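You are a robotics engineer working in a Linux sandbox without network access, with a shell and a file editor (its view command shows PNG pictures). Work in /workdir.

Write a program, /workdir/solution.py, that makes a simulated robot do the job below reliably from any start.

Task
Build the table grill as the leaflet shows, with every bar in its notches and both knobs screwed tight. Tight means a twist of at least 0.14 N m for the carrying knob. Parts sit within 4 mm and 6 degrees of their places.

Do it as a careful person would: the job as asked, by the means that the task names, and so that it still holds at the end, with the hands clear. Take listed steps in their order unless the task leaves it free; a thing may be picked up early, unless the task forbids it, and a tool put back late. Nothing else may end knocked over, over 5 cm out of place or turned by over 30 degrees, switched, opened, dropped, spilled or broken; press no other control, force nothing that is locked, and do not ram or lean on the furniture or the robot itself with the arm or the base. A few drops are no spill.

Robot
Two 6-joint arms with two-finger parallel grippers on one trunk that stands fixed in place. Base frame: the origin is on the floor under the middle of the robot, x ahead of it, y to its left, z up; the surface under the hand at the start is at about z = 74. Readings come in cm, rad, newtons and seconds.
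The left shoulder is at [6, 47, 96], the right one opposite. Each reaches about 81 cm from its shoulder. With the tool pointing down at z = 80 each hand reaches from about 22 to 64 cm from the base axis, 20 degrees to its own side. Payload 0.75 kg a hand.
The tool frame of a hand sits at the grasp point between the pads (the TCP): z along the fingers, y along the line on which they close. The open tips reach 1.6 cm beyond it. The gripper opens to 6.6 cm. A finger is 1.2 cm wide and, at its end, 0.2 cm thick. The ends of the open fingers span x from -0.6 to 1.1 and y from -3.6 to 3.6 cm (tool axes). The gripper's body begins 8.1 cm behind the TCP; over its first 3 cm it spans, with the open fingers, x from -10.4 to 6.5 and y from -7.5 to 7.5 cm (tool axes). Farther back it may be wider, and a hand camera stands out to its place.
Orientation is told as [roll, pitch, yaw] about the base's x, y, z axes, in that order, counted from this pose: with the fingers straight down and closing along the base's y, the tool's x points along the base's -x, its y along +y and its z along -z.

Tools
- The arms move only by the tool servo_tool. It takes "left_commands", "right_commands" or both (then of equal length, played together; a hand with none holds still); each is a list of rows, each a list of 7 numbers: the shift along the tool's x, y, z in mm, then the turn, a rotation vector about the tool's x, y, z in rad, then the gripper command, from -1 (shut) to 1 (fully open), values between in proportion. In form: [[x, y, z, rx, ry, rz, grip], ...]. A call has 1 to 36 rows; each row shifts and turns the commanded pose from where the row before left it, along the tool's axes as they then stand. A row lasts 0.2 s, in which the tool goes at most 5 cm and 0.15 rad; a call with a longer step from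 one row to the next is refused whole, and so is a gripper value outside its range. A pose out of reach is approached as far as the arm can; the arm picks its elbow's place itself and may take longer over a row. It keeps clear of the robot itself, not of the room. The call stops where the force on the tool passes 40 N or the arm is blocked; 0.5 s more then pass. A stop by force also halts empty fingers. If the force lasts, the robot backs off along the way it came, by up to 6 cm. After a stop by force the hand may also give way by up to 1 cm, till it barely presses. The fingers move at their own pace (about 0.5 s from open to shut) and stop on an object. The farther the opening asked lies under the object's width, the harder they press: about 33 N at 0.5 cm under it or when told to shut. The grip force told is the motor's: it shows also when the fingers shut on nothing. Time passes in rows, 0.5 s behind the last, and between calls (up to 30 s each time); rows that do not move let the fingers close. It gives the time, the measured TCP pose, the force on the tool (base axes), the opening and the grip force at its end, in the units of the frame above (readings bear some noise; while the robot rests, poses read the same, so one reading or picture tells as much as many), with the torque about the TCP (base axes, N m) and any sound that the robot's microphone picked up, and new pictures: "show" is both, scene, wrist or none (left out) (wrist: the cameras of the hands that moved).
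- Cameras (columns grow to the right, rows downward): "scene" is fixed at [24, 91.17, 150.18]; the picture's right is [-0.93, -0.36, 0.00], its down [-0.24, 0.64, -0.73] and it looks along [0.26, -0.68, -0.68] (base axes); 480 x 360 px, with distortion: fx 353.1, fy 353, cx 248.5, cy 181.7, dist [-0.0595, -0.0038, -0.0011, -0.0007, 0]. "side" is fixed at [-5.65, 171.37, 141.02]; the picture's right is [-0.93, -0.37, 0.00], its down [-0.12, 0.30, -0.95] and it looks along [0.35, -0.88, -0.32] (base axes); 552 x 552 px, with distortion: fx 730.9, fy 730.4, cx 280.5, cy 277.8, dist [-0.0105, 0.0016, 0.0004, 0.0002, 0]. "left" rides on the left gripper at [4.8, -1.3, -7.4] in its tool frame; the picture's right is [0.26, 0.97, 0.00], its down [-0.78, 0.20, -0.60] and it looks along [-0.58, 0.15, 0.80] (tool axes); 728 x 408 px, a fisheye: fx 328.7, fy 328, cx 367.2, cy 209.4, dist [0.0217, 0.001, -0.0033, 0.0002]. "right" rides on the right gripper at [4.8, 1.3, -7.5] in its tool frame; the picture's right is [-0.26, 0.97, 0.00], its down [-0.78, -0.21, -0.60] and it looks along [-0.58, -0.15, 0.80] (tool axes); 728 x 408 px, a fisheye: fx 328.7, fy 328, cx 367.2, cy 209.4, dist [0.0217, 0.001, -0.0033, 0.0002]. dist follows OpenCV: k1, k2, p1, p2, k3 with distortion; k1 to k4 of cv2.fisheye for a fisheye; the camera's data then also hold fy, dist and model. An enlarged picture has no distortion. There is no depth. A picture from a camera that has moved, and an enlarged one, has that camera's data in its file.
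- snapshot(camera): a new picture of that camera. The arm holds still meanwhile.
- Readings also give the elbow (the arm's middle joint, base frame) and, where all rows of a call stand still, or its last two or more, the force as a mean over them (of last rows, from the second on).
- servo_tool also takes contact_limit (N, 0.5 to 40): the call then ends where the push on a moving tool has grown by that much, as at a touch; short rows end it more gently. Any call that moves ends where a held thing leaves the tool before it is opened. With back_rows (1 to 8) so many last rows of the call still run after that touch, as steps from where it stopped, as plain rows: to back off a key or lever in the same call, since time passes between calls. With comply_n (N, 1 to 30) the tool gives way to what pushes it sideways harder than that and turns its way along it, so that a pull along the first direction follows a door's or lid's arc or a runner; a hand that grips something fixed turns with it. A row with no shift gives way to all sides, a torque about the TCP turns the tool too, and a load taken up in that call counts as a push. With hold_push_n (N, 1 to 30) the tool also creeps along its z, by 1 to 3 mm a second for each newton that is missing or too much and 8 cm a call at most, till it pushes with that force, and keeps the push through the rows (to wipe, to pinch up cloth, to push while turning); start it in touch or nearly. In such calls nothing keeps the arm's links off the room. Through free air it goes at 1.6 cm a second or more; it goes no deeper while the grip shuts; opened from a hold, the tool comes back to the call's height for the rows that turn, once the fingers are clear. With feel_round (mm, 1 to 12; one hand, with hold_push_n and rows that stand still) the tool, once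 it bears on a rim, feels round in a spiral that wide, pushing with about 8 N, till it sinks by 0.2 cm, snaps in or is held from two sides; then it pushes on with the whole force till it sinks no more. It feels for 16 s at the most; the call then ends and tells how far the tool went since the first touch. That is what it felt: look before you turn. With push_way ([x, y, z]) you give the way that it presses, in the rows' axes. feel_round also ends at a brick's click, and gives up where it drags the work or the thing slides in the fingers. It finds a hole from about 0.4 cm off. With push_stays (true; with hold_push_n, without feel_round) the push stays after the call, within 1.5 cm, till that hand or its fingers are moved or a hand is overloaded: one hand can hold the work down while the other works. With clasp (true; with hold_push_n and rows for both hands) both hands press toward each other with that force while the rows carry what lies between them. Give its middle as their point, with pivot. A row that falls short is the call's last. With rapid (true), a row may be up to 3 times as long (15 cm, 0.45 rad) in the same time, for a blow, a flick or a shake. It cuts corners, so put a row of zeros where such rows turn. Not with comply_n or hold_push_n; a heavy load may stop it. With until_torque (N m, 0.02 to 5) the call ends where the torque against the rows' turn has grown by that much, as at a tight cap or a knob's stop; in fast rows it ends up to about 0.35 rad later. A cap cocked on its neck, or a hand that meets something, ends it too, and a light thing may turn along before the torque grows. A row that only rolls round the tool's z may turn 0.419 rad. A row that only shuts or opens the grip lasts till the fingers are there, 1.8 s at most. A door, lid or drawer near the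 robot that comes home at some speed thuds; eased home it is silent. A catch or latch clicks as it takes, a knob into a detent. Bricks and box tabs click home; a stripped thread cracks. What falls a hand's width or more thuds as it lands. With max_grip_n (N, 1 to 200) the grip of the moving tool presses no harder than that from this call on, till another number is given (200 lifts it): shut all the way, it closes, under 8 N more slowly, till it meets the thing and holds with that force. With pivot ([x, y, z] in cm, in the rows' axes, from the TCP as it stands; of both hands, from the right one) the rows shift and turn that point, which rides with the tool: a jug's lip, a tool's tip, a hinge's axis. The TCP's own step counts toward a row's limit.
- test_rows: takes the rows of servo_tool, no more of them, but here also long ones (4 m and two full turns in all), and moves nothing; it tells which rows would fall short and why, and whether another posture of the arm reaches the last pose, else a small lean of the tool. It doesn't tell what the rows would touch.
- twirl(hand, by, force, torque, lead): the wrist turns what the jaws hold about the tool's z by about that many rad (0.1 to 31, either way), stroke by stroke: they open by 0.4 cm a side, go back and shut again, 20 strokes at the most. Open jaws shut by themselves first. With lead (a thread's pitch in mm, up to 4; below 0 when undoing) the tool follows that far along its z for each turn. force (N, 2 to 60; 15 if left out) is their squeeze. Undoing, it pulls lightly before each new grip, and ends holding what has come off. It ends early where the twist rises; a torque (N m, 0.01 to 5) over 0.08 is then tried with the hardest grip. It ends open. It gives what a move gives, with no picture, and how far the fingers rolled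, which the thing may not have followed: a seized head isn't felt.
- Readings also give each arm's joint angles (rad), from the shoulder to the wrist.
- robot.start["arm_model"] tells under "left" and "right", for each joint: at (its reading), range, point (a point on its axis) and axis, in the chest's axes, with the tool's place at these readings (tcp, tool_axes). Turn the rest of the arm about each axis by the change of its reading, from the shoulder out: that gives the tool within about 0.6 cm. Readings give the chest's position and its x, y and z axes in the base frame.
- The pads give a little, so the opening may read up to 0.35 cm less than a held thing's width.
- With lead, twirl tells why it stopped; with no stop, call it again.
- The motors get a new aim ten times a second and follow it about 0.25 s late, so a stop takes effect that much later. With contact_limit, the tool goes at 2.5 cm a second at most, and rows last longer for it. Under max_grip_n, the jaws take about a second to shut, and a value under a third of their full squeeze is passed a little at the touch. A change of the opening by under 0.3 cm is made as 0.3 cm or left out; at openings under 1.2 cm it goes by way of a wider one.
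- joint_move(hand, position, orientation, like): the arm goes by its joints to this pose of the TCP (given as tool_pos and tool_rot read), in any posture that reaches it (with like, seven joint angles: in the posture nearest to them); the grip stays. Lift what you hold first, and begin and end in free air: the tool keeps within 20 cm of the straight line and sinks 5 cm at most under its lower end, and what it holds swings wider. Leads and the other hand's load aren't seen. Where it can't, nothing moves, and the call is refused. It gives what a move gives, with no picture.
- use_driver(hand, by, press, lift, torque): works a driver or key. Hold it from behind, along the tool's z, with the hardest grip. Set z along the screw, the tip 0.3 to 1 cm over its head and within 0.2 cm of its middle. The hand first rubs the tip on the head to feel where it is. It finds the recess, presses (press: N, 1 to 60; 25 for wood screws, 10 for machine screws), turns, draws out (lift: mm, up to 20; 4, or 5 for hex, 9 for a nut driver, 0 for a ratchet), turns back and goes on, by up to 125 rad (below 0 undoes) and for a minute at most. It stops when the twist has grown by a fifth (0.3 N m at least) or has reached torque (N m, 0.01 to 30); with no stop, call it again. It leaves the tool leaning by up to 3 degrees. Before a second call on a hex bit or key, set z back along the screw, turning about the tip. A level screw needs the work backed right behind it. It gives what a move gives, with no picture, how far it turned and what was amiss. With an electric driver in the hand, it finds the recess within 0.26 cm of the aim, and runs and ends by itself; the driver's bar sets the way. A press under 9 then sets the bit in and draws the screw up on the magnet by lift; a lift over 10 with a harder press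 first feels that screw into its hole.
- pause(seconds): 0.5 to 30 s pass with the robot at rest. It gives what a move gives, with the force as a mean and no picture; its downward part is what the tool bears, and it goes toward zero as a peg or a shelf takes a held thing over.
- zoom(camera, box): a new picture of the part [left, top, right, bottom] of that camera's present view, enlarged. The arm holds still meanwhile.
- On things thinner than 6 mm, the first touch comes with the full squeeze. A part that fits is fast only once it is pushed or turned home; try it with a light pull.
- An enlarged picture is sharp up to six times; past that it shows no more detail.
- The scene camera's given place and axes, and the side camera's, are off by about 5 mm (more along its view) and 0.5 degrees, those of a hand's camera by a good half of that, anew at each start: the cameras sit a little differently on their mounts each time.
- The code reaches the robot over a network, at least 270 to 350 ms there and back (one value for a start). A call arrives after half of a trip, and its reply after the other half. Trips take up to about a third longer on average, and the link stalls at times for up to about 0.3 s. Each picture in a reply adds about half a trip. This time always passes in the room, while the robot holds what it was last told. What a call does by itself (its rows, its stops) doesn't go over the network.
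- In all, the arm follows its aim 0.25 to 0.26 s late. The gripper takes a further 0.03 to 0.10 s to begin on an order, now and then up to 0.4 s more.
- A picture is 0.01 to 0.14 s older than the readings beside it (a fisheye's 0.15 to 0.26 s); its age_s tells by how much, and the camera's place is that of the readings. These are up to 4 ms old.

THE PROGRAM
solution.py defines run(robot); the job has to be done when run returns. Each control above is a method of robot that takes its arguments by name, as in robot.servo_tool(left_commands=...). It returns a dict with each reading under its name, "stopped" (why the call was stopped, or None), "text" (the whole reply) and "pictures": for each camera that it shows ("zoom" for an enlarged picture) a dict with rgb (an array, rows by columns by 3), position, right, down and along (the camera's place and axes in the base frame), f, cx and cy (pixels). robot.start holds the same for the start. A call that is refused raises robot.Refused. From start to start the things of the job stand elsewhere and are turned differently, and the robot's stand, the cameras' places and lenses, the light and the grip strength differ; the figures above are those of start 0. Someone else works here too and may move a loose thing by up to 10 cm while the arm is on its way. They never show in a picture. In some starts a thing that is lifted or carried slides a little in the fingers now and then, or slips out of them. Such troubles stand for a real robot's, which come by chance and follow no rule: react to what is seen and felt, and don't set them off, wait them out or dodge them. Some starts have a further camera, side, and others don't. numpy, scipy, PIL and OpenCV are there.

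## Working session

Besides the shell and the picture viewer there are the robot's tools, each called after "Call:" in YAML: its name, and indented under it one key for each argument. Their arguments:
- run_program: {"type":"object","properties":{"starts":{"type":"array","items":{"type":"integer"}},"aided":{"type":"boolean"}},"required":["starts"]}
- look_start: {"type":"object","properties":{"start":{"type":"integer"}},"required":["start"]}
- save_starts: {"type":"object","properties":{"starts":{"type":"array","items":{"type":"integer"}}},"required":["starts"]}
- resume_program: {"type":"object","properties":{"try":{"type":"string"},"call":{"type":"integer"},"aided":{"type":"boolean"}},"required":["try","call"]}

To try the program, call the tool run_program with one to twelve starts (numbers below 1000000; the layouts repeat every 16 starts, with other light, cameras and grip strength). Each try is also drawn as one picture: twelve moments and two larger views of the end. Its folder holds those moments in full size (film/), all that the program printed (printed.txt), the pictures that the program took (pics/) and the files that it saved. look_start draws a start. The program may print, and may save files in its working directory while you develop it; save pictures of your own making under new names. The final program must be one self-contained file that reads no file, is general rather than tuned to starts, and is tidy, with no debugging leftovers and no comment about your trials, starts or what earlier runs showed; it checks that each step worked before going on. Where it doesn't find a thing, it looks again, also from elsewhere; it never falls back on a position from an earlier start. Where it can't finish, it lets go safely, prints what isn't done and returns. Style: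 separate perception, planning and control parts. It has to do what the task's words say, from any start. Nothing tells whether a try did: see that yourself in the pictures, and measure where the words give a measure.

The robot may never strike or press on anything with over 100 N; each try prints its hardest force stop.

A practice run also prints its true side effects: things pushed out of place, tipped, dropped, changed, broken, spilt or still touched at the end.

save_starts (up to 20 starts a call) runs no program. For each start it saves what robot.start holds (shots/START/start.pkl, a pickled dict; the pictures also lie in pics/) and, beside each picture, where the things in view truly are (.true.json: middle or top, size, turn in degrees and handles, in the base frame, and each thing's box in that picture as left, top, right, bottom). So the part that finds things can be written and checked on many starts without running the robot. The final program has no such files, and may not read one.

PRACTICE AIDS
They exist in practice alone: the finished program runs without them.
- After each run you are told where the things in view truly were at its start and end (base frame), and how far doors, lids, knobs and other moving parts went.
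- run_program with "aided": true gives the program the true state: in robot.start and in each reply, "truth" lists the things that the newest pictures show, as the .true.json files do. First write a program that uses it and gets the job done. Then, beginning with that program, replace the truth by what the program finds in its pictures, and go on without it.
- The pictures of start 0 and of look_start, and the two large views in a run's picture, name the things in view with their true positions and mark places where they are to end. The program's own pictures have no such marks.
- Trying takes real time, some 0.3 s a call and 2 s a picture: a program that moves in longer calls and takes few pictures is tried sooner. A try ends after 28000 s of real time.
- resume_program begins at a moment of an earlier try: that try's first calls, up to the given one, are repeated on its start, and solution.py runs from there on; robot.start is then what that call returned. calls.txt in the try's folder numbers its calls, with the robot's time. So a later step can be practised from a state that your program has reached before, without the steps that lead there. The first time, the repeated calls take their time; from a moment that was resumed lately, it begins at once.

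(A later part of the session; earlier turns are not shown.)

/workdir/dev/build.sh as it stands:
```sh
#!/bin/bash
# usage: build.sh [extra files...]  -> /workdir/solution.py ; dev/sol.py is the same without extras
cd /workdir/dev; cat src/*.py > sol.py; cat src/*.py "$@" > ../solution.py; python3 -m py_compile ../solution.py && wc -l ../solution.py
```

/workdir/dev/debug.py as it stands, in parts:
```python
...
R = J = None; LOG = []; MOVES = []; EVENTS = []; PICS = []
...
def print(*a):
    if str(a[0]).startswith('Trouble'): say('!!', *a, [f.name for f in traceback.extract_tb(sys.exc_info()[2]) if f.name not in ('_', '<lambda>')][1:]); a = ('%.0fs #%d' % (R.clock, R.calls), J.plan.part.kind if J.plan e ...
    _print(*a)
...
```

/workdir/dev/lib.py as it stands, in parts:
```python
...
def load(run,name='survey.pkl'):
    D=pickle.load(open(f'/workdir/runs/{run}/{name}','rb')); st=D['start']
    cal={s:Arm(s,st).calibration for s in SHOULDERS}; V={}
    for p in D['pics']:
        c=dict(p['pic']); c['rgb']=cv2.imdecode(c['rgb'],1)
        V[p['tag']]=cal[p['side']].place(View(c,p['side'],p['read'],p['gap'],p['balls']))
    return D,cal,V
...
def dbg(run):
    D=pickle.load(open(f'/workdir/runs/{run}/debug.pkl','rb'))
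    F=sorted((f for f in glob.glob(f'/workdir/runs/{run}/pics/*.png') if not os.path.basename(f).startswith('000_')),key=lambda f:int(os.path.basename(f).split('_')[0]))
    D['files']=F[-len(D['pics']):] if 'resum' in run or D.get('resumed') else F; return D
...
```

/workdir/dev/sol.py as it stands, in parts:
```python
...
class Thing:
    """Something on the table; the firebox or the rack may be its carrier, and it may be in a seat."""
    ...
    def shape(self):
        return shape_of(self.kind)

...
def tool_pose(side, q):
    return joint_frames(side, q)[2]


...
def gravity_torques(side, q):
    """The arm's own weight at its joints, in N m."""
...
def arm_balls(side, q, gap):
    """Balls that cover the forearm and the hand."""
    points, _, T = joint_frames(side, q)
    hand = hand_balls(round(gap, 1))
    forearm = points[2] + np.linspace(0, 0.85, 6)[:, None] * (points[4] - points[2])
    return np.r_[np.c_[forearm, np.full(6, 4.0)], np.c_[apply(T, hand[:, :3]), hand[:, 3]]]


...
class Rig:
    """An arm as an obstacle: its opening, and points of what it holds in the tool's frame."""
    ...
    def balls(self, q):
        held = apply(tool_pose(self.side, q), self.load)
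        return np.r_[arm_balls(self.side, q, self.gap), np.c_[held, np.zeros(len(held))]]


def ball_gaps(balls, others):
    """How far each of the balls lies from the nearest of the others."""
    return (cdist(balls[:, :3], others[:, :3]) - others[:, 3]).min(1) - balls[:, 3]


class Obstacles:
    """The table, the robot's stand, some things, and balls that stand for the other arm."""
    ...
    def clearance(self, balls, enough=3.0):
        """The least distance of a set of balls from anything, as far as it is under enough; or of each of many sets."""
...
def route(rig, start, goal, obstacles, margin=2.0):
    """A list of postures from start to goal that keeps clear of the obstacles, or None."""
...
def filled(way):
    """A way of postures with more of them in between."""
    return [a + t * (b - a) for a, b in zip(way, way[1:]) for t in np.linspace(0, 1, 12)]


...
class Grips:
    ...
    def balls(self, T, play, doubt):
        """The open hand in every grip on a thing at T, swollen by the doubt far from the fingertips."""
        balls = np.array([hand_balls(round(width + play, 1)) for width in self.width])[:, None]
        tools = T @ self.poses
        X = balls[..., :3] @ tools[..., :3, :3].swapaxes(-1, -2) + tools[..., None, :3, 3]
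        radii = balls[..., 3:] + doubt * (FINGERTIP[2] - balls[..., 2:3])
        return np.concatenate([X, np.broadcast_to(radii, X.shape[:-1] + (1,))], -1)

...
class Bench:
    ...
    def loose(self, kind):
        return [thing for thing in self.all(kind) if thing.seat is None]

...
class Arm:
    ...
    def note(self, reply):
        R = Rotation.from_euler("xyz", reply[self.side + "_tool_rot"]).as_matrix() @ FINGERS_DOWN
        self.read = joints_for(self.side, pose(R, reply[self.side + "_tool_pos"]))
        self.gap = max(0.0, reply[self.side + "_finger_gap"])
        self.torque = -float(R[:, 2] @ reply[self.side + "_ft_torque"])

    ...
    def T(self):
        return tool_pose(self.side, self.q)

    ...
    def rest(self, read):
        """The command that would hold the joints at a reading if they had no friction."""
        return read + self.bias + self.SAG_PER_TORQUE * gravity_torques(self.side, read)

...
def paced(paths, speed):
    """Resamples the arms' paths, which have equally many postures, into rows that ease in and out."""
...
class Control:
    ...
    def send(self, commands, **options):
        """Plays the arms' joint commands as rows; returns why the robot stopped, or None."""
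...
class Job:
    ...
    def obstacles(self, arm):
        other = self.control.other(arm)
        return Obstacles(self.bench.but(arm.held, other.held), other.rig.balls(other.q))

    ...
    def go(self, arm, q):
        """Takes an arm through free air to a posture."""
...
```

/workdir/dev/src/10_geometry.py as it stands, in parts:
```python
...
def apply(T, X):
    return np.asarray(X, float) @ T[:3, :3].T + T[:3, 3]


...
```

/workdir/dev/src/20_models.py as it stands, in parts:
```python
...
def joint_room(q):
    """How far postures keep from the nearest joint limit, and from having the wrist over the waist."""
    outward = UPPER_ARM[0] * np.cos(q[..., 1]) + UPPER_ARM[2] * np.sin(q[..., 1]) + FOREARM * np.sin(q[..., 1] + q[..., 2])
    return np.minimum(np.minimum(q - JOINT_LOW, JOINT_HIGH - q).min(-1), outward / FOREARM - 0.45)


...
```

View /workdir/runs/027_start80/film.png

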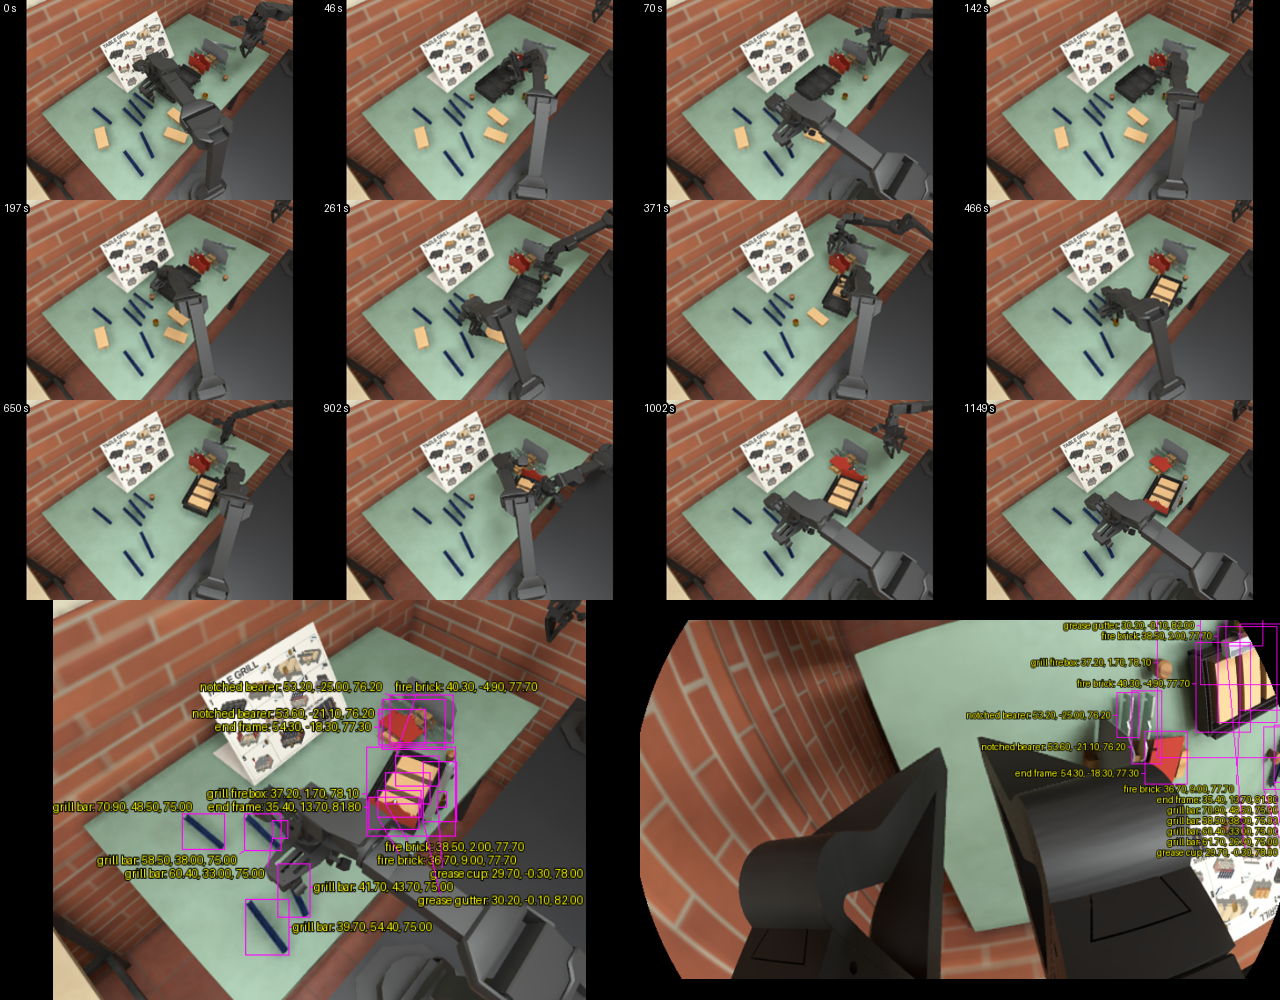

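```bash
cd /workdir/dev; export OMP_NUM_THREADS=1; cat > b1.py <<'E'
from lib import *
D=dbg('027_start80'); M=D['moves']
for m in M[-60:]:
    if 34<=m['call']<=50: print(m['call'],m['side'],'before',m['before'],'goal',m['goal'],'q',m['q'],'tcp',tool_pose(m['side'],m['q'])[:3,3])
p=D['pics'][3]; th=[Thing(k,T) for k,T,s in p['things']]
m=[m for m in M if m['call']==43][0]; l=[m for m in M if m['side']=='left' and m['call']<43][-1]
fr=max([t for t in th if t.kind=='frame'],key=lambda t:t.T[2,3]); pts=fr.shape.points
rig=Rig('right',.4,apply(m['hold'],pts[::1+len(pts)//120])); a=m['before']+m['q']-m['read']
LB=arm_balls('left',l['q'],6.6); ob=Obstacles([t for t in th if t is not fr],LB)
way=route(rig,a,m['goal'],ob); print(len(way))
for q in filled(way)[::2]: print(q,tool_pose('right',q)[:3,3],'%.1f %.1f'%(Obstacles([t for t in th if t is not fr]).clearance(rig.balls(q),9),ball_gaps(rig.balls(q),LB).min()))
q=m['q']; print('end',Obstacles([t for t in th if t is not fr]).clearance(rig.balls(q),9),ball_gaps(rig.balls(q),LB).min())
E
python3 b1.py; sed -n 95,257p src/10_geometry.py | grep -v "^$" | tail -125
```

```text
34 right before [ 0.82  0.52  1.3  -0.47  1.04 -1.99] goal [ 0.82  0.54  1.33 -0.49  1.02 -2.  ] q [ 0.82  0.54  1.33 -0.48  1.03 -2.01] tcp [ 49.12 -12.32  92.5 ]
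36 right before [ 0.82  0.54  1.33 -0.47  1.   -1.97] goal [ 1.32  1.04  0.41 -0.46  1.43 -2.08] q [ 1.32  1.05  0.4  -0.48  1.44 -2.08] tcp [30.65 12.29 92.12]
37 left before [-0.68  0.88  0.94 -0.59  1.06  2.01] goal [-0.41  0.75  1.04 -0.43  1.83  2.06] q [-0.41  0.76  1.03 -0.44  1.84  2.06] tcp [44.45 21.51 91.38]
43 right before [ 1.32  1.06  0.38 -0.47  1.42 -2.04] goal [ 0.84  0.62  1.45 -0.66  0.82 -1.8 ] q [ 1.16  0.99  0.69 -0.51  1.31 -2.05] tcp [39.29  5.47 86.39]
45 right before [ 1.16  0.99  0.7  -0.5   1.27 -2.01] goal [ 1.16  0.98  0.57 -0.49  1.43 -2.12] q [ 1.16  0.97  0.59 -0.5   1.42 -2.12] tcp [39.31  5.42 90.99]
46 right before [ 1.16  0.97  0.6  -0.49  1.38 -2.08] goal [ 0.84  0.62  1.45 -0.66  0.82 -1.8 ] q [ 0.84  0.62  1.45 -0.66  0.82 -1.8 ] tcp [ 49.63 -12.02  85.94]
47 right before [ 0.83  0.62  1.45 -0.65  0.79 -1.76] goal [ 0.83  0.63  1.45 -0.67  0.8  -1.78] q [ 0.83  0.63  1.45 -0.66  0.81 -1.8 ] tcp [ 49.78 -12.03  85.39]
48 right before [ 0.83  0.63  1.45 -0.65  0.78 -1.75] goal [ 0.84  0.65  1.47 -0.69  0.79 -1.76] q [ 0.84  0.65  1.47 -0.69  0.79 -1.76] tcp [ 49.52 -12.15  84.06]
49 right before [ 0.84  0.65  1.47 -0.68  0.75 -1.71] goal [ 0.84  0.67  1.47 -0.71  0.76 -1.74] q [ 0.84  0.66  1.47 -0.7   0.76 -1.75] tcp [ 49.59 -11.91  83.35]
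50 right before [ 0.84  0.66  1.47 -0.69  0.73 -1.71] goal [ 0.84  0.7   1.48 -0.73  0.74 -1.71] q [ 0.84  0.67  1.47 -0.74  0.75 -1.72] tcp [ 50.   -11.8   83.32]
4
[ 1.32  1.07  0.37 -0.48  1.45 -2.09] [30.8  12.27 92.02] 2.9 5.1
[ 1.23  0.96  0.55 -0.49  1.37 -2.06] [35.78  9.28 92.98] 6.0 5.7
[ 1.14  0.86  0.72 -0.51  1.29 -2.04] [40.18  5.5  93.77] 7.9 9.0
[ 1.06  0.76  0.9  -0.52  1.21 -2.02] [43.88  1.05 94.37] 8.5 9.8
[ 0.97  0.65  1.07 -0.54  1.13 -2.  ] [46.77 -3.93 94.76] 5.4 12.7
[ 0.88  0.55  1.25 -0.55  1.05 -1.98] [48.77 -9.31 94.93] 4.2 17.1
[ 0.84  0.5   1.34 -0.56  1.01 -1.97] [ 49.42 -12.09  94.93] 5.4 19.6
[ 0.84  0.51  1.35 -0.57  0.99 -1.95] [ 49.47 -12.07  94.02] 4.7 19.7
[ 0.84  0.52  1.37 -0.58  0.97 -1.94] [ 49.49 -12.06  93.11] 4.2 19.8
[ 0.84  0.53  1.38 -0.59  0.95 -1.92] [ 49.49 -12.06  92.2 ] 3.7 20.0
[ 0.84  0.54  1.39 -0.59  0.93 -1.9 ] [ 49.48 -12.07  91.29] 3.5 20.2
[ 0.84  0.55  1.41 -0.6   0.91 -1.89] [ 49.45 -12.08  90.38] 3.3 20.5
[ 0.84  0.56  1.42 -0.61  0.9  -1.88] [ 49.42 -12.09  89.93] 3.3 20.7
[ 0.84  0.57  1.42 -0.62  0.89 -1.87] [ 49.45 -12.08  89.2 ] 3.3 20.9
[ 0.84  0.58  1.43 -0.63  0.87 -1.85] [ 49.46 -12.08  88.48] 3.3 21.1
[ 0.84  0.59  1.44 -0.64  0.86 -1.84] [ 49.47 -12.07  87.75] 3.3 21.2
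[ 0.84  0.6   1.44 -0.65  0.84 -1.82] [ 49.46 -12.08  87.02] 3.3 21.2
[ 0.84  0.61  1.45 -0.66  0.83 -1.81] [ 49.44 -12.09  86.29] 3.0 21.2
end 0.30823105573654175 11.173224373846505
    """The pose made of a shift d[:3] and a rotation vector d[3:]."""
    return pose(rot(d[3:]), d[:3])
def untwist(T):
    return np.r_[T[:3, 3], rotvec(T[:3, :3])]
def adjoint(T):
    """Takes small twists from the frame T to the frame in which T is given."""
    R = T[:3, :3]
    return np.block([[R, np.cross(T[:3, 3], R.T).T], [np.zeros((3, 3)), R]])
def blend(A, B, t):
    return A @ twist(t * untwist(inv(A) @ B))
def pose_between(local, placed):
    """The pose on the table that takes two points of a thing to where they have got to."""
    (x0, y0, _), (x1, y1, _) = np.subtract(*local), np.subtract(*placed)
    R = about(2, math.atan2(y1, x1) - math.atan2(y0, x0))
    x, y, _ = np.mean(placed, 0) - R @ np.mean(local, 0)
    return pose(R, (x, y, TABLE))
def nearest_rotation(M):
    u, _, vt = np.linalg.svd(M)
    return u @ vt
class Solid:
    """A convex body between two matching polygons.
    Where the body is round, its facet edges show only on its silhouette: "mantle" marks the
    edges that join the polygons as such, "ends" those of the polygons themselves.
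    """
    def __init__(self, a, b, smooth=None):
        self.a, self.b, self.smooth = np.asarray(a, float), np.asarray(b, float), smooth
    def moved(self, T):
        return Solid(apply(T, self.a), apply(T, self.b), self.smooth)
    def edges(self):
        a, b = self.a, self.b
        on_ends = np.arange(3 * len(a)) < 2 * len(a)
        smooth = (on_ends & (self.smooth == "ends")) | (~on_ends & (self.smooth == "mantle"))
        return np.r_[a, b, a], np.r_[np.roll(a, -1, 0), np.roll(b, -1, 0), b], smooth
    def planes(self):
        a, b = self.a, self.b
        a1, b1 = np.roll(a, -1, 0), np.roll(b, -1, 0)
        n = unit(np.r_[np.cross(b1 - a, b - a1), [np.cross(a, a1).sum(0)], [np.cross(b, b1).sum(0)]])
        p = np.r_[(a + a1 + b + b1) / 4, [a.mean(0)], [b.mean(0)]]
        n *= np.sign(((p - (a.mean(0) + b.mean(0)) / 2) * n).sum(1))[:, None]
        return np.c_[n, -(n * p).sum(1)]
def prism(polygon, low, high, axis=2):
    polygon = np.asarray(polygon, float)
    return Solid(np.insert(polygon, axis, low, 1), np.insert(polygon, axis, high, 1))
def box(x0, x1, y0, y1, z0, z1):
    return prism([(x0, y0), (x1, y0), (x1, y1), (x0, y1)], z0, z1)
def cone(r0, r1, z0, z1, centre=(0, 0), n=20):
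    angles = np.arange(n) * 2 * np.pi / n
    circle = np.c_[np.cos(angles), np.sin(angles)]
    return Solid(np.insert(centre + r0 * circle, 2, z0, 1), np.insert(centre + r1 * circle, 2, z1, 1), "mantle")
def lathe(profile, centre=(0, 0), n=20):
    """The ring that a convex (radius, height) profile sweeps."""
    r, z = np.transpose(profile)
    cuts = [np.c_[centre[0] + r * np.cos(a), centre[1] + r * np.sin(a), z] for a in np.linspace(0, 2 * np.pi, n + 1)]
    return [Solid(a, b, "ends") for a, b in zip(cuts, cuts[1:])]
def socket(x, y, half_x, half_y, wall, z0, z1, lead, lead_depth):
    """Four walls round a rectangular opening with a chamfered lead-in."""
    def cut(centre, half, s):
        return [(centre + s * half, z0), (centre + s * (half + wall), z0), (centre + s * (half + wall), z1),
                (centre + s * (half + lead), z1), (centre + s * half, z1 - lead_depth)]
    return [solid for s in (-1, 1) for solid in (
        prism(cut(x, half_x, s), y - half_y - wall, y + half_y + wall, 1),
        prism(cut(y, half_y, s), x - half_x - wall, x + half_x + wall, 0))]
def mirrored(polygon):
    return [(-x, z) for x, z in polygon]
class Body:
    """A union of convex solids that points and rays can be tested against."""
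    def __init__(self, solids):
        self.solids = solids
        planes = [solid.planes() for solid in solids]
        self.planes = np.concatenate(planes).astype("f4")
        self.first = np.cumsum([0] + [len(p) for p in planes[:-1]])
        self.corners = np.concatenate([np.r_[solid.a, solid.b] for solid in solids])
        self.low, self.high = self.corners.min(0), self.corners.max(0)
        self.boxes = np.float32([[f(np.r_[solid.a, solid.b], 0) for solid in solids] for f in (np.min, np.max)])
        self.centre, self.radius = (self.low + self.high) / 2, np.linalg.norm(self.high - self.low) / 2
    def distance(self, X):
        """A lower bound of the points' distances, below zero inside."""
        X = X.astype("f4")
        heights = np.maximum.reduceat(X @ self.planes[:, :3].T + self.planes[:, 3], self.first, 1)
        beyond = sum(np.square(x[:, None] - np.clip(x[:, None], low, high)) for x, low, high in zip(X.T, *self.boxes.swapaxes(1, 2)))
        return np.where(heights > 0, np.maximum(heights, np.sqrt(beyond)), heights).min(1)
    def hides(self, eye, X, grow=0.0):
        """Which of the points this body, grown a little, hides from the eye."""
        rays = X - eye
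        along = np.clip(rays @ (self.centre - eye) / (rays * rays).sum(1), 0, 1)
        hidden = np.linalg.norm(eye + along[:, None] * rays - self.centre, axis=1) < self.radius + 2 * grow
        if hidden.any():
            start = (self.planes[:, :3] @ eye + self.planes[:, 3] - grow).astype("f4")
            slope = rays[hidden].astype("f4") @ self.planes[:, :3].T
            with np.errstate(divide="ignore", invalid="ignore"):
                t = -start / slope
            enter = np.maximum.reduceat(np.where(slope < 0, t, 0), self.first, 1)
            leave = np.minimum.reduceat(np.where(slope >= 0, t, 1), self.first, 1)
            hidden[hidden] = (np.maximum(enter, 0) < np.minimum(leave, 1)).any(1)
        return hidden
class Shape(Body):
    """A body with sample points along the edges of its surface."""
    def __init__(self, solids, step=0.4, wanted=None):
        super().__init__(solids)
        A, B, smooth = (np.concatenate(part) for part in zip(*(solid.edges() for solid in solids)))
        length = np.linalg.norm(B - A, axis=1)
        count = np.where(length > 0.15, np.maximum(1, np.round(length / step)), 0).astype(int)
        edge = np.repeat(np.arange(len(A)), count)
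        X = A[edge] + np.concatenate([(np.arange(n) + 0.5) / n for n in count if n])[:, None] * (B - A)[edge]
        D = unit(B - A)[edge]
        # A small ring of probes round a sample tells a true edge from a seam between two solids.
        u = unit(np.cross(D, [0.31, 0.53, 0.79]))
        ring = np.stack([np.cos(a) * u + np.sin(a) * np.cross(D, u) for a in np.arange(48) * np.pi / 24 + 0.013])
        inside = np.stack([self.distance(X + 0.01 * probe) < 0 for probe in ring])
        filled = inside.sum(0)
        keep = ((filled > 0) & (filled < 46) & (np.abs(filled - 24) > 2)) | (smooth[edge] & (filled < 30))
        keep &= np.isin(np.arange(len(X)), np.unique(np.c_[X, np.abs(D)].round(2), axis=0, return_index=True)[1])
        if wanted:
            keep &= wanted(X)
        self.points, self.directions, self.smooth = X[keep], D[keep], smooth[edge][keep]
        self.normals = unit(-(ring * inside[:, :, None]).sum(0))[keep]
        self.spacing = (length / np.maximum(count, 1))[edge][keep]
    def visible(self, eye):
        """The indices of the edge samples that show from the eye."""
        X = self.points + 0.004 * self.normals
        rays = unit(X - eye)
        across = np.linalg.norm(np.cross(rays, self.directions), axis=1)
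        sharp = ~self.smooth | (np.abs((rays * self.normals).sum(1)) < 0.16 * across)
        index = np.flatnonzero(sharp & (across > 0.17))
        return index[~self.hides(eye, X[index])]
```

```bash
cd /workdir/dev; export OMP_NUM_THREADS=1; sed -n '/^# Models of the robot/,$p;' src/20_models.py | head -5; grep -n -B2 -A60 "^SHOULDERS" src/20_models.py | grep -v "^[0-9]*-$" | head -75; cat >> b1.py <<'E'
print('room',joint_room(a))
for m in M:
    if m['side']=='left' and m['call']>=37: print(m['call'],m['before'].round(3),m['read'].round(3))
    if m['call']>56: break
for m in M:
    if m['call'] in (36,43): print(m['u'].round(3),m['read'].round(3),m['bias'].round(3))
E
python3 b1.py | tail -7
```

```text
146-# ======================================================================================
148:SHOULDERS = {"left": np.array([6.0, 47.0, 96.0]), "right": np.array([6.0, -47.0, 96.0])}
149-UPPER_ARM, FOREARM, HAND = np.array([6.0, 0.0, 30.0]), 30.0, 20.0
150-JOINT_LOW = np.array([-2.6, -1.5, 0.52, -2.0, 0.2, -2.85])
151-JOINT_HIGH = np.array([2.6, 1.21, 2.9, 2.0, 2.1, 2.85])
152-FINGERS_DOWN = np.diag([-1.0, 1.0, -1.0])
153-WIDE_OPEN = 6.6
154-FINGERTIP = np.array([0.4, 0.0, 1.55])
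155-STAND = Body([box(-30, 18.5, -75, 75, 0, 83.5), box(-30, 2, -14, 14, 0, 170)]
156-             + [cone(11, 11, 83, 102, shoulder[:2], 8) for shoulder in SHOULDERS.values()])
159-def joint_frames(side, q):
160-    """The points and axes of the six joints, and the pose of the tool."""
161-    waist = about(2, q[0])
162-    fore = waist @ about(1, q[1] + q[2])
163-    rolled = fore @ about(2, q[3])
164-    R = rolled @ about(1, q[4]) @ about(2, q[5])
165-    shoulder = SHOULDERS[side]
166-    elbow = shoulder + waist @ about(1, q[1]) @ UPPER_ARM
167-    wrist = elbow + FOREARM * fore[:, 2]
168-    return (np.array([shoulder, shoulder, elbow, elbow, wrist, wrist]),
169-            np.array([UP, waist[:, 1], waist[:, 1], fore[:, 2], rolled[:, 1], R[:, 2]]),
170-            pose(R, wrist + HAND * R[:, 2]))
173-def tool_pose(side, q):
174-    return joint_frames(side, q)[2]
177-def joints_for(side, T):
178-    """The elbow-up joint angles for tool poses, or for the nearest ones where they lie too far."""
179-    x, y, z = np.moveaxis(T[..., :3, 3] - HAND * T[..., :3, 2] - SHOULDERS[side], -1, 0)
180-    upper, crank = math.hypot(UPPER_ARM[0], UPPER_ARM[2]), math.atan2(UPPER_ARM[0], UPPER_ARM[2])
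181-    bend = np.arccos(np.clip((x * x + y * y + z * z - upper ** 2 - FOREARM ** 2) / (2 * upper * FOREARM), -1, 1))
182-    waist = np.arctan2(y, x)
183-    lean = np.arctan2(np.hypot(x, y), z) - np.arctan2(FOREARM * np.sin(bend), upper + FOREARM * np.cos(bend))
184-    cos, sin, pitch = np.cos(waist)[..., None], np.sin(waist)[..., None], (lean + bend)[..., None]
185-    outward, sideways = cos * T[..., 0, :3] + sin * T[..., 1, :3], cos * T[..., 1, :3] - sin * T[..., 0, :3]
186-    across = np.cos(pitch) * outward - np.sin(pitch) * T[..., 2, :3]
187-    along = np.sin(pitch) * outward + np.cos(pitch) * T[..., 2, :3]
188-    return np.stack([waist, lean - crank, bend + crank, np.arctan2(sideways[..., 2], across[..., 2]),
189-                     np.arccos(np.clip(along[..., 2], -1, 1)), np.arctan2(along[..., 1], -along[..., 0])], -1)
192-def joint_room(q):
193-    """How far postures keep from the nearest joint limit, and from having the wrist over the waist."""
194-    outward = UPPER_ARM[0] * np.cos(q[..., 1]) + UPPER_ARM[2] * np.sin(q[..., 1]) + FOREARM * np.sin(q[..., 1] + q[..., 2])
195-    return np.minimum(np.minimum(q - JOINT_LOW, JOINT_HIGH - q).min(-1), outward / FOREARM - 0.45)
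198-def gravity_torques(side, q):
199-    """The arm's own weight at its joints, in N m."""
200-    points, axes, T = joint_frames(side, q)
201-    weights = [(8.0, 1, (points[1] + 2 * points[2]) / 3), (7.0, 3, 0.4 * points[2] + 0.6 * points[4]),
202-               (8.0, 5, apply(T, (0.0, 0.0, -12.0)))]
203-    torques = np.zeros(6)
204-    for weight, last, at in weights:
205-        lever = (at - points)[:last + 1] / 100
206-        torques[:last + 1] += weight * (lever[:, 0] * axes[:last + 1, 1] - lever[:, 1] * axes[:last + 1, 0])
207-    return torques
[ 0.84  0.61  1.45 -0.66  0.83 -1.81] [ 49.44 -12.09  86.29] 3.0 21.2
end 0.30823105573654175 11.173224373846505
room -0.14750825235921394
37 [-0.68  0.88  0.94 -0.59  1.06  2.01] [-0.41  0.75  1.04 -0.41  1.81  2.05]
53 [-0.41  0.75  1.04 -0.41  1.8   2.05] [ 0.   -0.4   1.99  0.02  1.53 -0.01]
[ 1.31  1.05  0.4  -0.46  1.41 -2.04] [ 1.32  1.05  0.4  -0.47  1.41 -2.03] [-0.   -0.   -0.   -0.01  0.   -0.01]
[ 1.16  0.99  0.7  -0.5   1.27 -2.  ] [ 1.16  0.99  0.7  -0.5   1.27 -2.  ] [-0.   -0.01 -0.   -0.   -0.   -0.01]
```

```bash
cd /workdir/dev; cat > exp5.py <<'E'

RESUME = '/workdir/runs/026_start80/state343.pkl'
def work(job):
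    M = pickle.load(open('/workdir/runs/027_start80/debug.pkl', 'rb'))['moves']; m = [m for m in M if m['call'] == 43][0]
    arm = job.arms['right']
    for a in job.arms.values(): a.note(R.start)
    arm.bias = m['bias']; arm.opening = 0; arm.way = np.zeros(6); arm.command = arm.rest(arm.read); arm.width = 0.4
    arm.held = job.bench.loose('frame')[0]; arm.hold = m['hold']
    print(R.start['right_joint angles'], R.start['right_elbow'], R.start['left_elbow'], R.start['right_force'])
    way = route(arm.rig, arm.q, m['goal'], job.obstacles(arm)); print(np.array(way))
    for q in paced({'right': filled(way)}, 3.0)['right'][:9]: print(q, tool_pose('right', q)[:3, 3])
    try: job.go(arm, m['goal'])
    except Trouble as t: pass
    print(R.text); R.snapshot(camera='scene')
E
./build.sh debug.py exp5.py
```

```text
2697 ../solution.py
```

Call:
resume_program:
  try: "027_start80"
  call: 385
  aided: true

```text
start 80: the program ran to its end; ended at 916 s after 2 calls; force stops 0; side effects: par end0 is still touched; picture: runs/028_start80/film.png
truly, at the start (base frame, cm): grill firebox middle [53.2, 4.9, 78.1], turned -91.0 degrees; fire brick middle [60.3, 56.4, 75.3], turned 64.0 degrees; fire brick middle [34.2, 30.7, 75.3], turned -71.0 degrees; fire brick middle [40.4, 22.0, 75.3], turned -91.0 degrees; end frame middle [54.5, -12.5, 80.4], turned -6.0 degrees; notched bearer middle [53.6, -21.0, 76.2], turned -6.0 degrees; end frame middle [54.0, -16.7, 80.4], turned -6.0 degrees; notched bearer middle [53.2, -25.0, 76.2], turned -6.0 degrees; grill bar middle [41.7, 43.7, 75.0], turned 69.0 degrees; grill bar middle [70.9, 48.5, 75.0], turned 93.0 degrees; grill bar middle [58.5, 38.0, 75.0], turned -93.0 degrees; grill bar middle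 [60.4, 33.0, 75.0], turned -99.0 degrees; grill bar middle [61.7, 26.9, 75.0], turned -90.0 degrees; grill bar middle [39.7, 54.4, 75.0], turned 82.0 degrees; grease cup middle [37.7, 1.6, 75.6], turned 165.0 degrees; grease gutter middle [55.5, -43.3, 74.8], turned -158.0 degrees
truly, at the end (base frame, cm): grill firebox middle [37.2, 1.7, 78.1], turned -75.0 degrees; fire brick middle [38.5, 2.0, 77.7], turned 104.0 degrees; fire brick middle [40.3, -4.9, 77.7], turned 105.0 degrees; fire brick middle [36.7, 9.0, 77.7], turned 104.0 degrees; end frame middle [40.1, 9.6, 84.7], turned 11.0 degrees; notched bearer middle [53.6, -21.1, 76.2], turned -6.0 degrees; end frame middle [41.5, -9.6, 81.8], turned 15.0 degrees; notched bearer middle [53.1, -25.0, 76.2], turned -6.0 degrees; grill bar middle [41.7, 43.7, 75.0], turned 69.0 degrees; grill bar middle [70.9, 48.5, 75.0], turned 93.0 degrees; grill bar middle [58.5, 38.0, 75.0], turned -93.0 degrees; grill bar middle [60.4, 33.0, 75.0], turned -99.0 degrees; grill bar middle [61.7, 26.9, 75.0], turned -90.0 degrees; grill bar middle [39.7, 54.4, 75.0], turned 82.0 degrees; grease cup middle [29.7, -0.3, 78.0], turned -59.0 degrees; grease gutter middle [30.2, -0.1, 82.0], turned -75.0 degrees
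[1.316, 1.066, 0.0, 0.374, -0.471, 1.419, -2.042] [13.3, -18.8, 105.31] [28.79, 36.99, 113.8] [-0.5, -3.7, -4.3]
[[ 1.32  1.06  0.38 -0.48  1.45 -2.08]
 [ 0.84  0.5   1.34 -0.56  1.01 -1.97]
 [ 0.84  0.56  1.42 -0.61  0.9  -1.88]
 [ 0.84  0.62  1.45 -0.66  0.82 -1.8 ]]
[ 1.3   1.04  0.41 -0.48  1.43 -2.08] [31.71 11.79 92.23]
[ 1.27  1.01  0.47 -0.49  1.4  -2.07] [33.48 10.77 92.57]
[ 1.23  0.96  0.56 -0.49  1.36 -2.06] [35.91  9.15 93.02]
[ 1.18  0.9   0.65 -0.5   1.32 -2.05] [38.19  7.32 93.43]
[ 1.14  0.85  0.74 -0.51  1.29 -2.04] [40.32  5.3  93.8 ]
[ 1.1   0.8   0.83 -0.52  1.25 -2.03] [42.27  3.11 94.12]
[ 1.05  0.75  0.91 -0.52  1.21 -2.02] [44.03  0.75 94.4 ]
[ 1.01  0.7   1.   -0.53  1.17 -2.01] [45.59 -1.75 94.62]
[ 0.96  0.64  1.09 -0.54  1.12 -2.  ] [46.94 -4.37 94.78]
clock: 915.1
left_tool_pos: [44.8, 21.58, 90.78]
left_tool_rot: [-0.234, -0.567, -2.398]
left_force: [4.1, -1.2, 0.6]
left_ft_torque: [0.03, 0.08, -0.02]
left_finger_gap: 6.57
left_grip_force: 0.1
left_joint angles: [0.414, 0.754, 0.0, 1.038, 0.407, 1.803, -2.051]
left_elbow: [28.79, 36.99, 113.8]
right_tool_pos: [35.34, 9.31, 86.38]
right_tool_rot: [0.063, 0.505, -2.948]
right_force: [-3.9, -8.4, -3.7]
right_ft_torque: [0.02, 0.05, 0.06]
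right_finger_gap: 0.36
right_grip_force: 24.9
right_joint angles: [1.232, 1.059, 0.0, 0.565, -0.48, 1.33, -2.016]
right_elbow: [15.71, -19.59, 105.49]
right joints allow a turn about the tool's z of: [5.061, -1.047]
chest position: [-0.02, -0.0, 96.02]
chest axes: [[1.0, 0.0, 0.0], [0.0, 1.0, 0.0], [0.0, 0.0, 1.0]]
stops so far: 1
stopped in row 5 (right hand): the arm was blocked; the commanded pose is now the measured one
 915s #2 end
real 4 s, 112 MB
```

```bash
cd /workdir/dev; cat > exp5.py <<'E'

RESUME = '/workdir/runs/026_start80/state343.pkl'
def work(job):
    M = pickle.load(open('/workdir/runs/027_start80/debug.pkl', 'rb'))['moves']; m = [m for m in M if m['call'] == 43][0]
    arm = job.arms['right']; c = job.control
    for a in job.arms.values(): a.note(R.start)
    arm.bias = m['bias']; arm.opening = 0; arm.way = np.zeros(6); arm.command = arm.rest(arm.read); arm.width = 0.4
    u = arm.command.copy()
    def to(d, n=4):
        s = c.send({'right': list(np.linspace(arm.command, u + d, n + 1)[1:]) + [u + d]})
        print(np.array(d), (np.delete(R.last['right_joint angles'], 2) - u).round(3).tolist(), R.last['right_force'], '%.1f' % gravity_torques('right', arm.read)[1], s)
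    for d in (-0.02, -0.04, -0.06, -0.09, -0.12, -0.02): to([0, d, 0, 0, 0, 0])
    for d in (0.03, 0.06, 0.09, 0.12, 0.2, 0.3): to([0, -d - 0.02, 1.7 * d, 0, 0, 0])
E
./build.sh debug.py exp5.py
```

```text
2696 ../solution.py
```

Call:
resume_program:
  try: "027_start80"
  call: 385
  aided: true

```text
start 80: the program ran to its end; ended at 935 s after 12 calls; force stops 0; side effects: par end0 is still touched; picture: runs/029_start80/film.png
truly, at the start (base frame, cm): grill firebox middle [53.2, 4.9, 78.1], turned -91.0 degrees; fire brick middle [60.3, 56.4, 75.3], turned 64.0 degrees; fire brick middle [34.2, 30.7, 75.3], turned -71.0 degrees; fire brick middle [40.4, 22.0, 75.3], turned -91.0 degrees; end frame middle [54.5, -12.5, 80.4], turned -6.0 degrees; notched bearer middle [53.6, -21.0, 76.2], turned -6.0 degrees; end frame middle [54.0, -16.7, 80.4], turned -6.0 degrees; notched bearer middle [53.2, -25.0, 76.2], turned -6.0 degrees; grill bar middle [41.7, 43.7, 75.0], turned 69.0 degrees; grill bar middle [70.9, 48.5, 75.0], turned 93.0 degrees; grill bar middle [58.5, 38.0, 75.0], turned -93.0 degrees; grill bar middle [60.4, 33.0, 75.0], turned -99.0 degrees; grill bar middle [61.7, 26.9, 75.0], turned -90.0 degrees; grill bar middle [39.7, 54.4, 75.0], turned 82.0 degrees; grease cup middle [37.7, 1.6, 75.6], turned 165.0 degrees; grease gutter middle [55.5, -43.3, 74.8], turned -158.0 degrees
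truly, at the end (base frame, cm): grill firebox middle [37.2, 1.7, 78.1], turned -75.0 degrees; fire brick middle [38.5, 2.0, 77.7], turned 104.0 degrees; fire brick middle [40.3, -4.9, 77.7], turned 105.0 degrees; fire brick middle [36.7, 9.0, 77.7], turned 104.0 degrees; end frame middle [33.5, 5.8, 91.2], turned 13.0 degrees; notched bearer middle [53.6, -21.1, 76.2], turned -6.0 degrees; end frame middle [41.5, -9.6, 81.8], turned 15.0 degrees; notched bearer middle [53.1, -25.0, 76.2], turned -6.0 degrees; grill bar middle [41.7, 43.7, 75.0], turned 69.0 degrees; grill bar middle [70.9, 48.5, 75.0], turned 93.0 degrees; grill bar middle [58.5, 38.0, 75.0], turned -93.0 degrees; grill bar middle [60.4, 33.0, 75.0], turned -99.0 degrees; grill bar middle [61.7, 26.9, 75.0], turned -90.0 degrees; grill bar middle [39.7, 54.4, 75.0], turned 82.0 degrees; grease cup middle [29.7, -0.3, 78.0], turned -59.0 degrees; grease gutter middle [30.2, -0.1, 82.0], turned -75.0 degrees
[ 0.   -0.02  0.    0.    0.    0.  ] [0.003, 0.036, -0.108, -0.001, 0.053, -0.019] [-0.2, 0.2, -2.1] 9.7 None
[ 0.   -0.04  0.    0.    0.    0.  ] [0.005, 0.027, -0.066, -0.003, 0.034, -0.007] [0.5, -1.1, -4.9] 9.7 None
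[ 0.   -0.06  0.    0.    0.    0.  ] [0.005, 0.001, -0.026, -0.005, 0.015, -0.0] [2.0, 5.1, -3.8] 9.7 None
[ 0.   -0.09  0.    0.    0.    0.  ] [0.005, -0.032, -0.024, -0.003, 0.011, 0.006] [1.3, 8.3, -3.0] 9.6 None
[ 0.   -0.12  0.    0.    0.    0.  ] [0.005, -0.051, -0.044, -0.001, 0.023, -0.001] [-0.2, 0.1, -4.8] 9.5 None
[ 0.   -0.02  0.    0.    0.    0.  ] [0.005, -0.013, -0.019, -0.001, 0.008, 0.004] [0.7, 1.7, -0.9] 9.6 None
[ 0.   -0.05  0.05  0.    0.    0.  ] [0.005, -0.011, 0.002, -0.001, 0.025, -0.003] [-1.7, -5.5, -4.4] 9.6 None
[ 0.   -0.08  0.1   0.    0.    0.  ] [0.005, -0.025, 0.084, -0.001, 0.006, 0.009] [2.9, 10.9, -2.8] 9.6 None
[ 0.   -0.11  0.15  0.    0.    0.  ] [0.005, -0.06, 0.145, -0.001, -0.003, 0.009] [2.0, 10.6, -3.3] 9.5 None
[ 0.   -0.14  0.2   0.    0.    0.  ] [0.005, -0.085, 0.181, -0.003, 0.002, 0.007] [2.2, 10.0, -3.4] 9.5 None
[ 0.   -0.22  0.34  0.    0.    0.  ] [0.005, -0.177, 0.339, -0.001, -0.003, 0.011] [2.4, 9.9, -1.8] 9.2 None
[ 0.   -0.32  0.51  0.    0.    0.  ] [0.006, -0.278, 0.506, -0.001, -0.001, 0.011] [2.3, 8.1, -2.2] 8.8 None
 935s #12 end
real 24 s, 112 MB
```

```bash
cd /workdir/dev; export OMP_NUM_THREADS=1; cat > b2.py <<'E'
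from lib import *
D=dbg('026_start80')
for m in D['moves']:
    if m['side']=='right' and m['call']>343 and (m['read'][1]<m['before'][1]-.01 or m['call']>446): print(m['call'],m['held'],'before',m['before'][:3],'read',m['read'][:3],'goal',m['goal'][:3],'lag %.3f'%(m['read']-m['u'])[1],'tau %.1f'%gravity_torques('right',m['read'])[1])
rows=[]
for run in sorted(os.path.basename(p) for p in glob.glob('/workdir/runs/02[456]_*')):
    for m in dbg(run)['moves']:
        if m['way'][1]<0 and m['read'][1]<m['before'][1]-.005: rows.append((str(m['held']),gravity_torques(m['side'],m['read'])[1],(m['read']-m['u'])[1]))
for k in sorted({r[0] for r in rows}):
    a=np.array([r[1:] for r in rows if r[0]==k]); print(k,*['%.1f: %.3f/%.3f(%d)'%(lo,np.median(b),b.max(),len(b)) for lo,hi in ((5,7),(7,8),(8,8.5),(8.5,9),(9,9.3),(9.3,9.6),(9.6,11)) for b in [a[(a[:,0]>lo)&(a[:,0]<=hi),1]] if len(b)])
E
python3 b2.py
```

```text
344 None before [0.88 0.48 1.51] read [0.89 0.46 1.48] goal [0.89 0.47 1.48] lag -0.020 tau 7.4
354 frame before [0.82 0.69 1.45] read [0.82 0.64 1.43] goal [0.82 0.63 1.42] lag 0.036 tau 8.0
360 frame before [1.32 1.04 0.57] read [1.33 1.01 0.66] goal [1.33 1.   0.68] lag 0.062 tau 9.6
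361 frame before [1.33 1.01 0.66] read [1.33 0.99 0.69] goal [1.33 0.99 0.67] lag 0.054 tau 9.6
365 frame before [1.33 1.   0.7 ] read [1.34 0.97 0.74] goal [1.34 0.98 0.74] lag 0.049 tau 9.5
367 frame before [1.34 0.99 0.76] read [1.34 0.98 0.73] goal [1.34 0.98 0.74] lag 0.055 tau 9.6
375 frame before [1.34 1.02 0.78] read [1.36 0.97 0.78] goal [1.35 0.97 0.78] lag 0.056 tau 9.5
380 frame before [1.35 0.97 0.79] read [1.37 0.95 0.86] goal [1.37 0.95 0.85] lag 0.054 tau 9.4
388 frame before [1.37 1.   0.88] read [1.38 0.94 0.89] goal [1.39 0.94 0.89] lag 0.052 tau 9.4
400 frame before [1.39 0.98 0.93] read [1.41 0.92 0.99] goal [1.41 0.92 0.99] lag 0.051 tau 9.3
410 frame before [1.43 0.94 1.01] read [1.43 0.87 0.97] goal [1.43 0.87 0.98] lag 0.047 tau 9.2
413 frame before [1.43 0.87 0.97] read [-0.03 -0.42  1.99] goal [ 0.   -0.39  1.97] lag 0.002 tau 2.3
449 frame before [1.41 1.04 0.61] read [1.39 1.19 0.26] goal [0.99 0.74 1.7 ] lag 0.000 tau 10.0
452 frame before [1.4  1.23 0.36] read [1.41 1.17 0.73] goal [0.99 0.74 1.7 ] lag 0.000 tau 9.7
454 frame before [1.42 1.22 0.73] read [1.42 1.19 0.78] goal [1.42 1.12 0.77] lag 0.061 tau 9.6
456 frame before [1.42 1.19 0.78] read [1.01 0.6  1.74] goal [0.99 0.74 1.7 ] lag 0.000 tau 7.4
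458 frame before [1.02 0.59 1.76] read [1.02 0.5  1.78] goal [1.02 0.49 1.74] lag 0.030 tau 7.1
460 frame before [1.02 0.5  1.78] read [1.01 0.61 1.71] goal [0.99 0.74 1.7 ] lag 0.000 tau 7.5
None 5.0: 0.024/0.049(610) 7.0: 0.031/0.055(408) 8.0: 0.035/0.054(163) 8.5: 0.039/0.059(152) 9.0: 0.040/0.061(108) 9.3: 0.042/0.065(54) 9.6: 0.049/0.064(14)
back plate 5.0: 0.030/0.039(16) 7.0: 0.038/0.044(6) 8.0: 0.050/0.055(6) 8.5: 0.044/0.059(17) 9.0: 0.043/0.062(42) 9.3: 0.045/0.052(10)
bar 5.0: 0.031/0.050(34) 7.0: 0.036/0.057(73) 8.0: 0.040/0.050(42) 8.5: 0.043/0.059(97) 9.0: 0.045/0.061(63) 9.3: 0.049/0.061(33)
bearer 5.0: 0.032/0.040(29) 7.0: 0.039/0.044(16) 8.0: 0.045/0.052(14) 8.5: 0.043/0.062(47) 9.0: 0.045/0.064(14) 9.3: 0.059/0.060(2)
brick 5.0: 0.032/0.062(50) 7.0: 0.040/0.051(34) 8.0: 0.044/0.054(18) 8.5: 0.049/0.064(16) 9.0: 0.050/0.070(31) 9.3: 0.055/0.082(22) 9.6: 0.062/0.064(7)
cup 5.0: 0.025/0.037(31) 7.0: 0.036/0.041(23) 8.0: 0.034/0.053(29) 8.5: 0.036/0.043(8)
frame 5.0: 0.034/0.052(35) 7.0: 0.038/0.050(29) 8.0: 0.041/0.049(14) 8.5: 0.053/0.060(5) 9.0: 0.047/0.051(4) 9.3: 0.055/0.071(19) 9.6: 0.062/0.070(14)
gutter 5.0: 0.032/0.052(10) 7.0: 0.034/0.045(15) 8.0: 0.039/0.046(16) 8.5: 0.042/0.049(6) 9.0: 0.050/0.050(1) 9.3: 0.042/0.045(2)
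knob 5.0: 0.026/0.047(77) 7.0: 0.032/0.039(39) 8.0: 0.035/0.041(23) 8.5: 0.038/0.063(14) 9.0: 0.041/0.055(14) 9.3: 0.042/0.045(2) 9.6: 0.039/0.041(2)
```

```bash
cd /workdir/dev; cat > exp5.py <<'E'

RESUME = '/workdir/runs/026_start80/state343.pkl'
def work(job):
    M = pickle.load(open('/workdir/runs/027_start80/debug.pkl', 'rb'))['moves']; m = [m for m in M if m['call'] == 43][0]
    arm = job.arms['right']; c = job.control; left = job.arms['left']
    for a in job.arms.values(): a.note(R.start)
    arm.bias = m['bias']; arm.opening = 0; arm.way = np.zeros(6); arm.command = arm.rest(arm.read); arm.width = 0.4; left.command = left.rest(left.read)
    c.send({'left': list(np.linspace(left.command, left.command + [0.6, -0.2, 0, 0, 0, 0], 10))})
    u = arm.command.copy()
    def to(d, n=4):
        t = R.clock; s = c.send({'right': list(np.linspace(arm.command, u + d, n + 1)[1:])})
        print(np.array(d)[:3], n, '%.1fs' % (R.clock - t), (np.delete(R.last['right_joint angles'], 2) - u - d).round(3).tolist(), '%.1f' % gravity_torques('right', arm.read)[1], s and s[:50])
    to([0, -0.15, 0.15, 0, 0, 0], 12)
    for n in (8, 4, 2):
        to([0, -0.35, 0.15, 0, 0, 0], n); to([0, -0.15, 0.15, 0, 0, 0], 8)
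    for n in (8, 4):
        to([-0.18, -0.35, 0.5, 0, -0.15, 0], n); to([0, -0.15, 0.15, 0, 0, 0], 8)
    to([0, -0.05, 0.0, 0, 0, 0], 8)
    for n in (8, 4):
        to([-0.18, -0.28, 0.35, 0, -0.15, 0], n); to([0, -0.05, 0.0, 0, 0, 0], 8)
E
./build.sh debug.py exp5.py
```

```text
2703 ../solution.py
```

Call:
resume_program:
  try: "027_start80"
  call: 385

```text
start 80: the program ran to its end; ended at 953 s after 17 calls; force stops 0; side effects: par end0 is still touched; picture: runs/030_start80/film.png
truly, at the start (base frame, cm): grill firebox middle [53.2, 4.9, 78.1], turned -91.0 degrees; fire brick middle [60.3, 56.4, 75.3], turned 64.0 degrees; fire brick middle [34.2, 30.7, 75.3], turned -71.0 degrees; fire brick middle [40.4, 22.0, 75.3], turned -91.0 degrees; end frame middle [54.5, -12.5, 80.4], turned -6.0 degrees; notched bearer middle [53.6, -21.0, 76.2], turned -6.0 degrees; end frame middle [54.0, -16.7, 80.4], turned -6.0 degrees; notched bearer middle [53.2, -25.0, 76.2], turned -6.0 degrees; grill bar middle [41.7, 43.7, 75.0], turned 69.0 degrees; grill bar middle [70.9, 48.5, 75.0], turned 93.0 degrees; grill bar middle [58.5, 38.0, 75.0], turned -93.0 degrees; grill bar middle [60.4, 33.0, 75.0], turned -99.0 degrees; grill bar middle [61.7, 26.9, 75.0], turned -90.0 degrees; grill bar middle [39.7, 54.4, 75.0], turned 82.0 degrees; grease cup middle [37.7, 1.6, 75.6], turned 165.0 degrees; grease gutter middle [55.5, -43.3, 74.8], turned -158.0 degrees
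truly, at the end (base frame, cm): grill firebox middle [37.2, 1.7, 78.1], turned -75.0 degrees; fire brick middle [38.5, 2.0, 77.7], turned 104.0 degrees; fire brick middle [40.3, -4.9, 77.7], turned 105.0 degrees; fire brick middle [36.7, 9.0, 77.7], turned 104.0 degrees; end frame middle [36.2, 13.2, 93.7], turned 14.0 degrees; notched bearer middle [53.6, -21.1, 76.2], turned -6.0 degrees; end frame middle [41.5, -9.6, 81.8], turned 15.0 degrees; notched bearer middle [53.1, -25.0, 76.2], turned -6.0 degrees; grill bar middle [41.7, 43.7, 75.0], turned 69.0 degrees; grill bar middle [70.9, 48.5, 75.0], turned 93.0 degrees; grill bar middle [58.5, 38.0, 75.0], turned -93.0 degrees; grill bar middle [60.4, 33.0, 75.0], turned -99.0 degrees; grill bar middle [61.7, 26.9, 75.0], turned -90.0 degrees; grill bar middle [39.7, 54.4, 75.0], turned 82.0 degrees; grease cup middle [29.7, -0.3, 78.0], turned -59.0 degrees; grease gutter middle [30.2, -0.1, 82.0], turned -75.0 degrees
[ 0.   -0.15  0.15] 12 3.2s [0.005, 0.046, -0.007, -0.001, 0.004, 0.006] 9.4 None
[ 0.   -0.35  0.15] 8 2.7s [0.006, 0.033, 0.012, -0.005, -0.003, 0.011] 8.7 None
[ 0.   -0.15  0.15] 8 2.4s [0.005, -0.008, 0.011, -0.005, -0.003, 0.011] 9.3 None
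[ 0.   -0.35  0.15] 4 1.7s [0.006, 0.035, 0.016, -0.006, -0.006, 0.011] 8.7 None
[ 0.   -0.15  0.15] 8 2.5s [0.005, -0.003, 0.007, -0.005, 0.001, 0.014] 9.3 None
[ 0.   -0.35  0.15] 2 1.6s [0.01, 0.026, 0.023, -0.01, -0.005, 0.016] 8.7 None
[ 0.   -0.15  0.15] 8 2.5s [0.008, -0.008, 0.021, -0.006, -0.01, 0.02] 9.3 None
[-0.18 -0.35  0.5 ] 8 2.4s [0.01, 0.039, 0.004, -0.003, -0.001, 0.013] 8.8 None
[ 0.   -0.15  0.15] 8 2.5s [0.006, -0.013, 0.03, -0.005, -0.017, 0.016] 9.3 None
[-0.18 -0.35  0.5 ] 4 1.6s [0.008, 0.039, 0.003, -0.001, 0.002, 0.014] 8.8 None
[ 0.   -0.15  0.15] 8 2.5s [0.006, -0.01, 0.021, -0.005, -0.012, 0.018] 9.3 None
[ 0.   -0.05  0.  ] 8 2.5s [0.006, 0.013, -0.023, -0.006, 0.011, 0.006] 9.6 None
[-0.18 -0.28  0.35] 8 2.5s [0.007, 0.044, -0.003, -0.001, 0.004, 0.011] 9.1 None
[ 0.   -0.05  0.  ] 8 2.4s [0.005, 0.007, -0.01, -0.003, 0.006, 0.011] 9.6 None
[-0.18 -0.28  0.35] 4 1.7s [0.054, 0.237, -0.076, -0.001, 0.034, 0.011] 9.6 stopped in row 4 (right hand): the arm was blocked
[ 0.   -0.05  0.  ] 8 2.8s [-0.006, 0.002, 0.04, -0.003, -0.017, 0.009] 9.6 None
 953s #17 end
real 45 s, 112 MB
```

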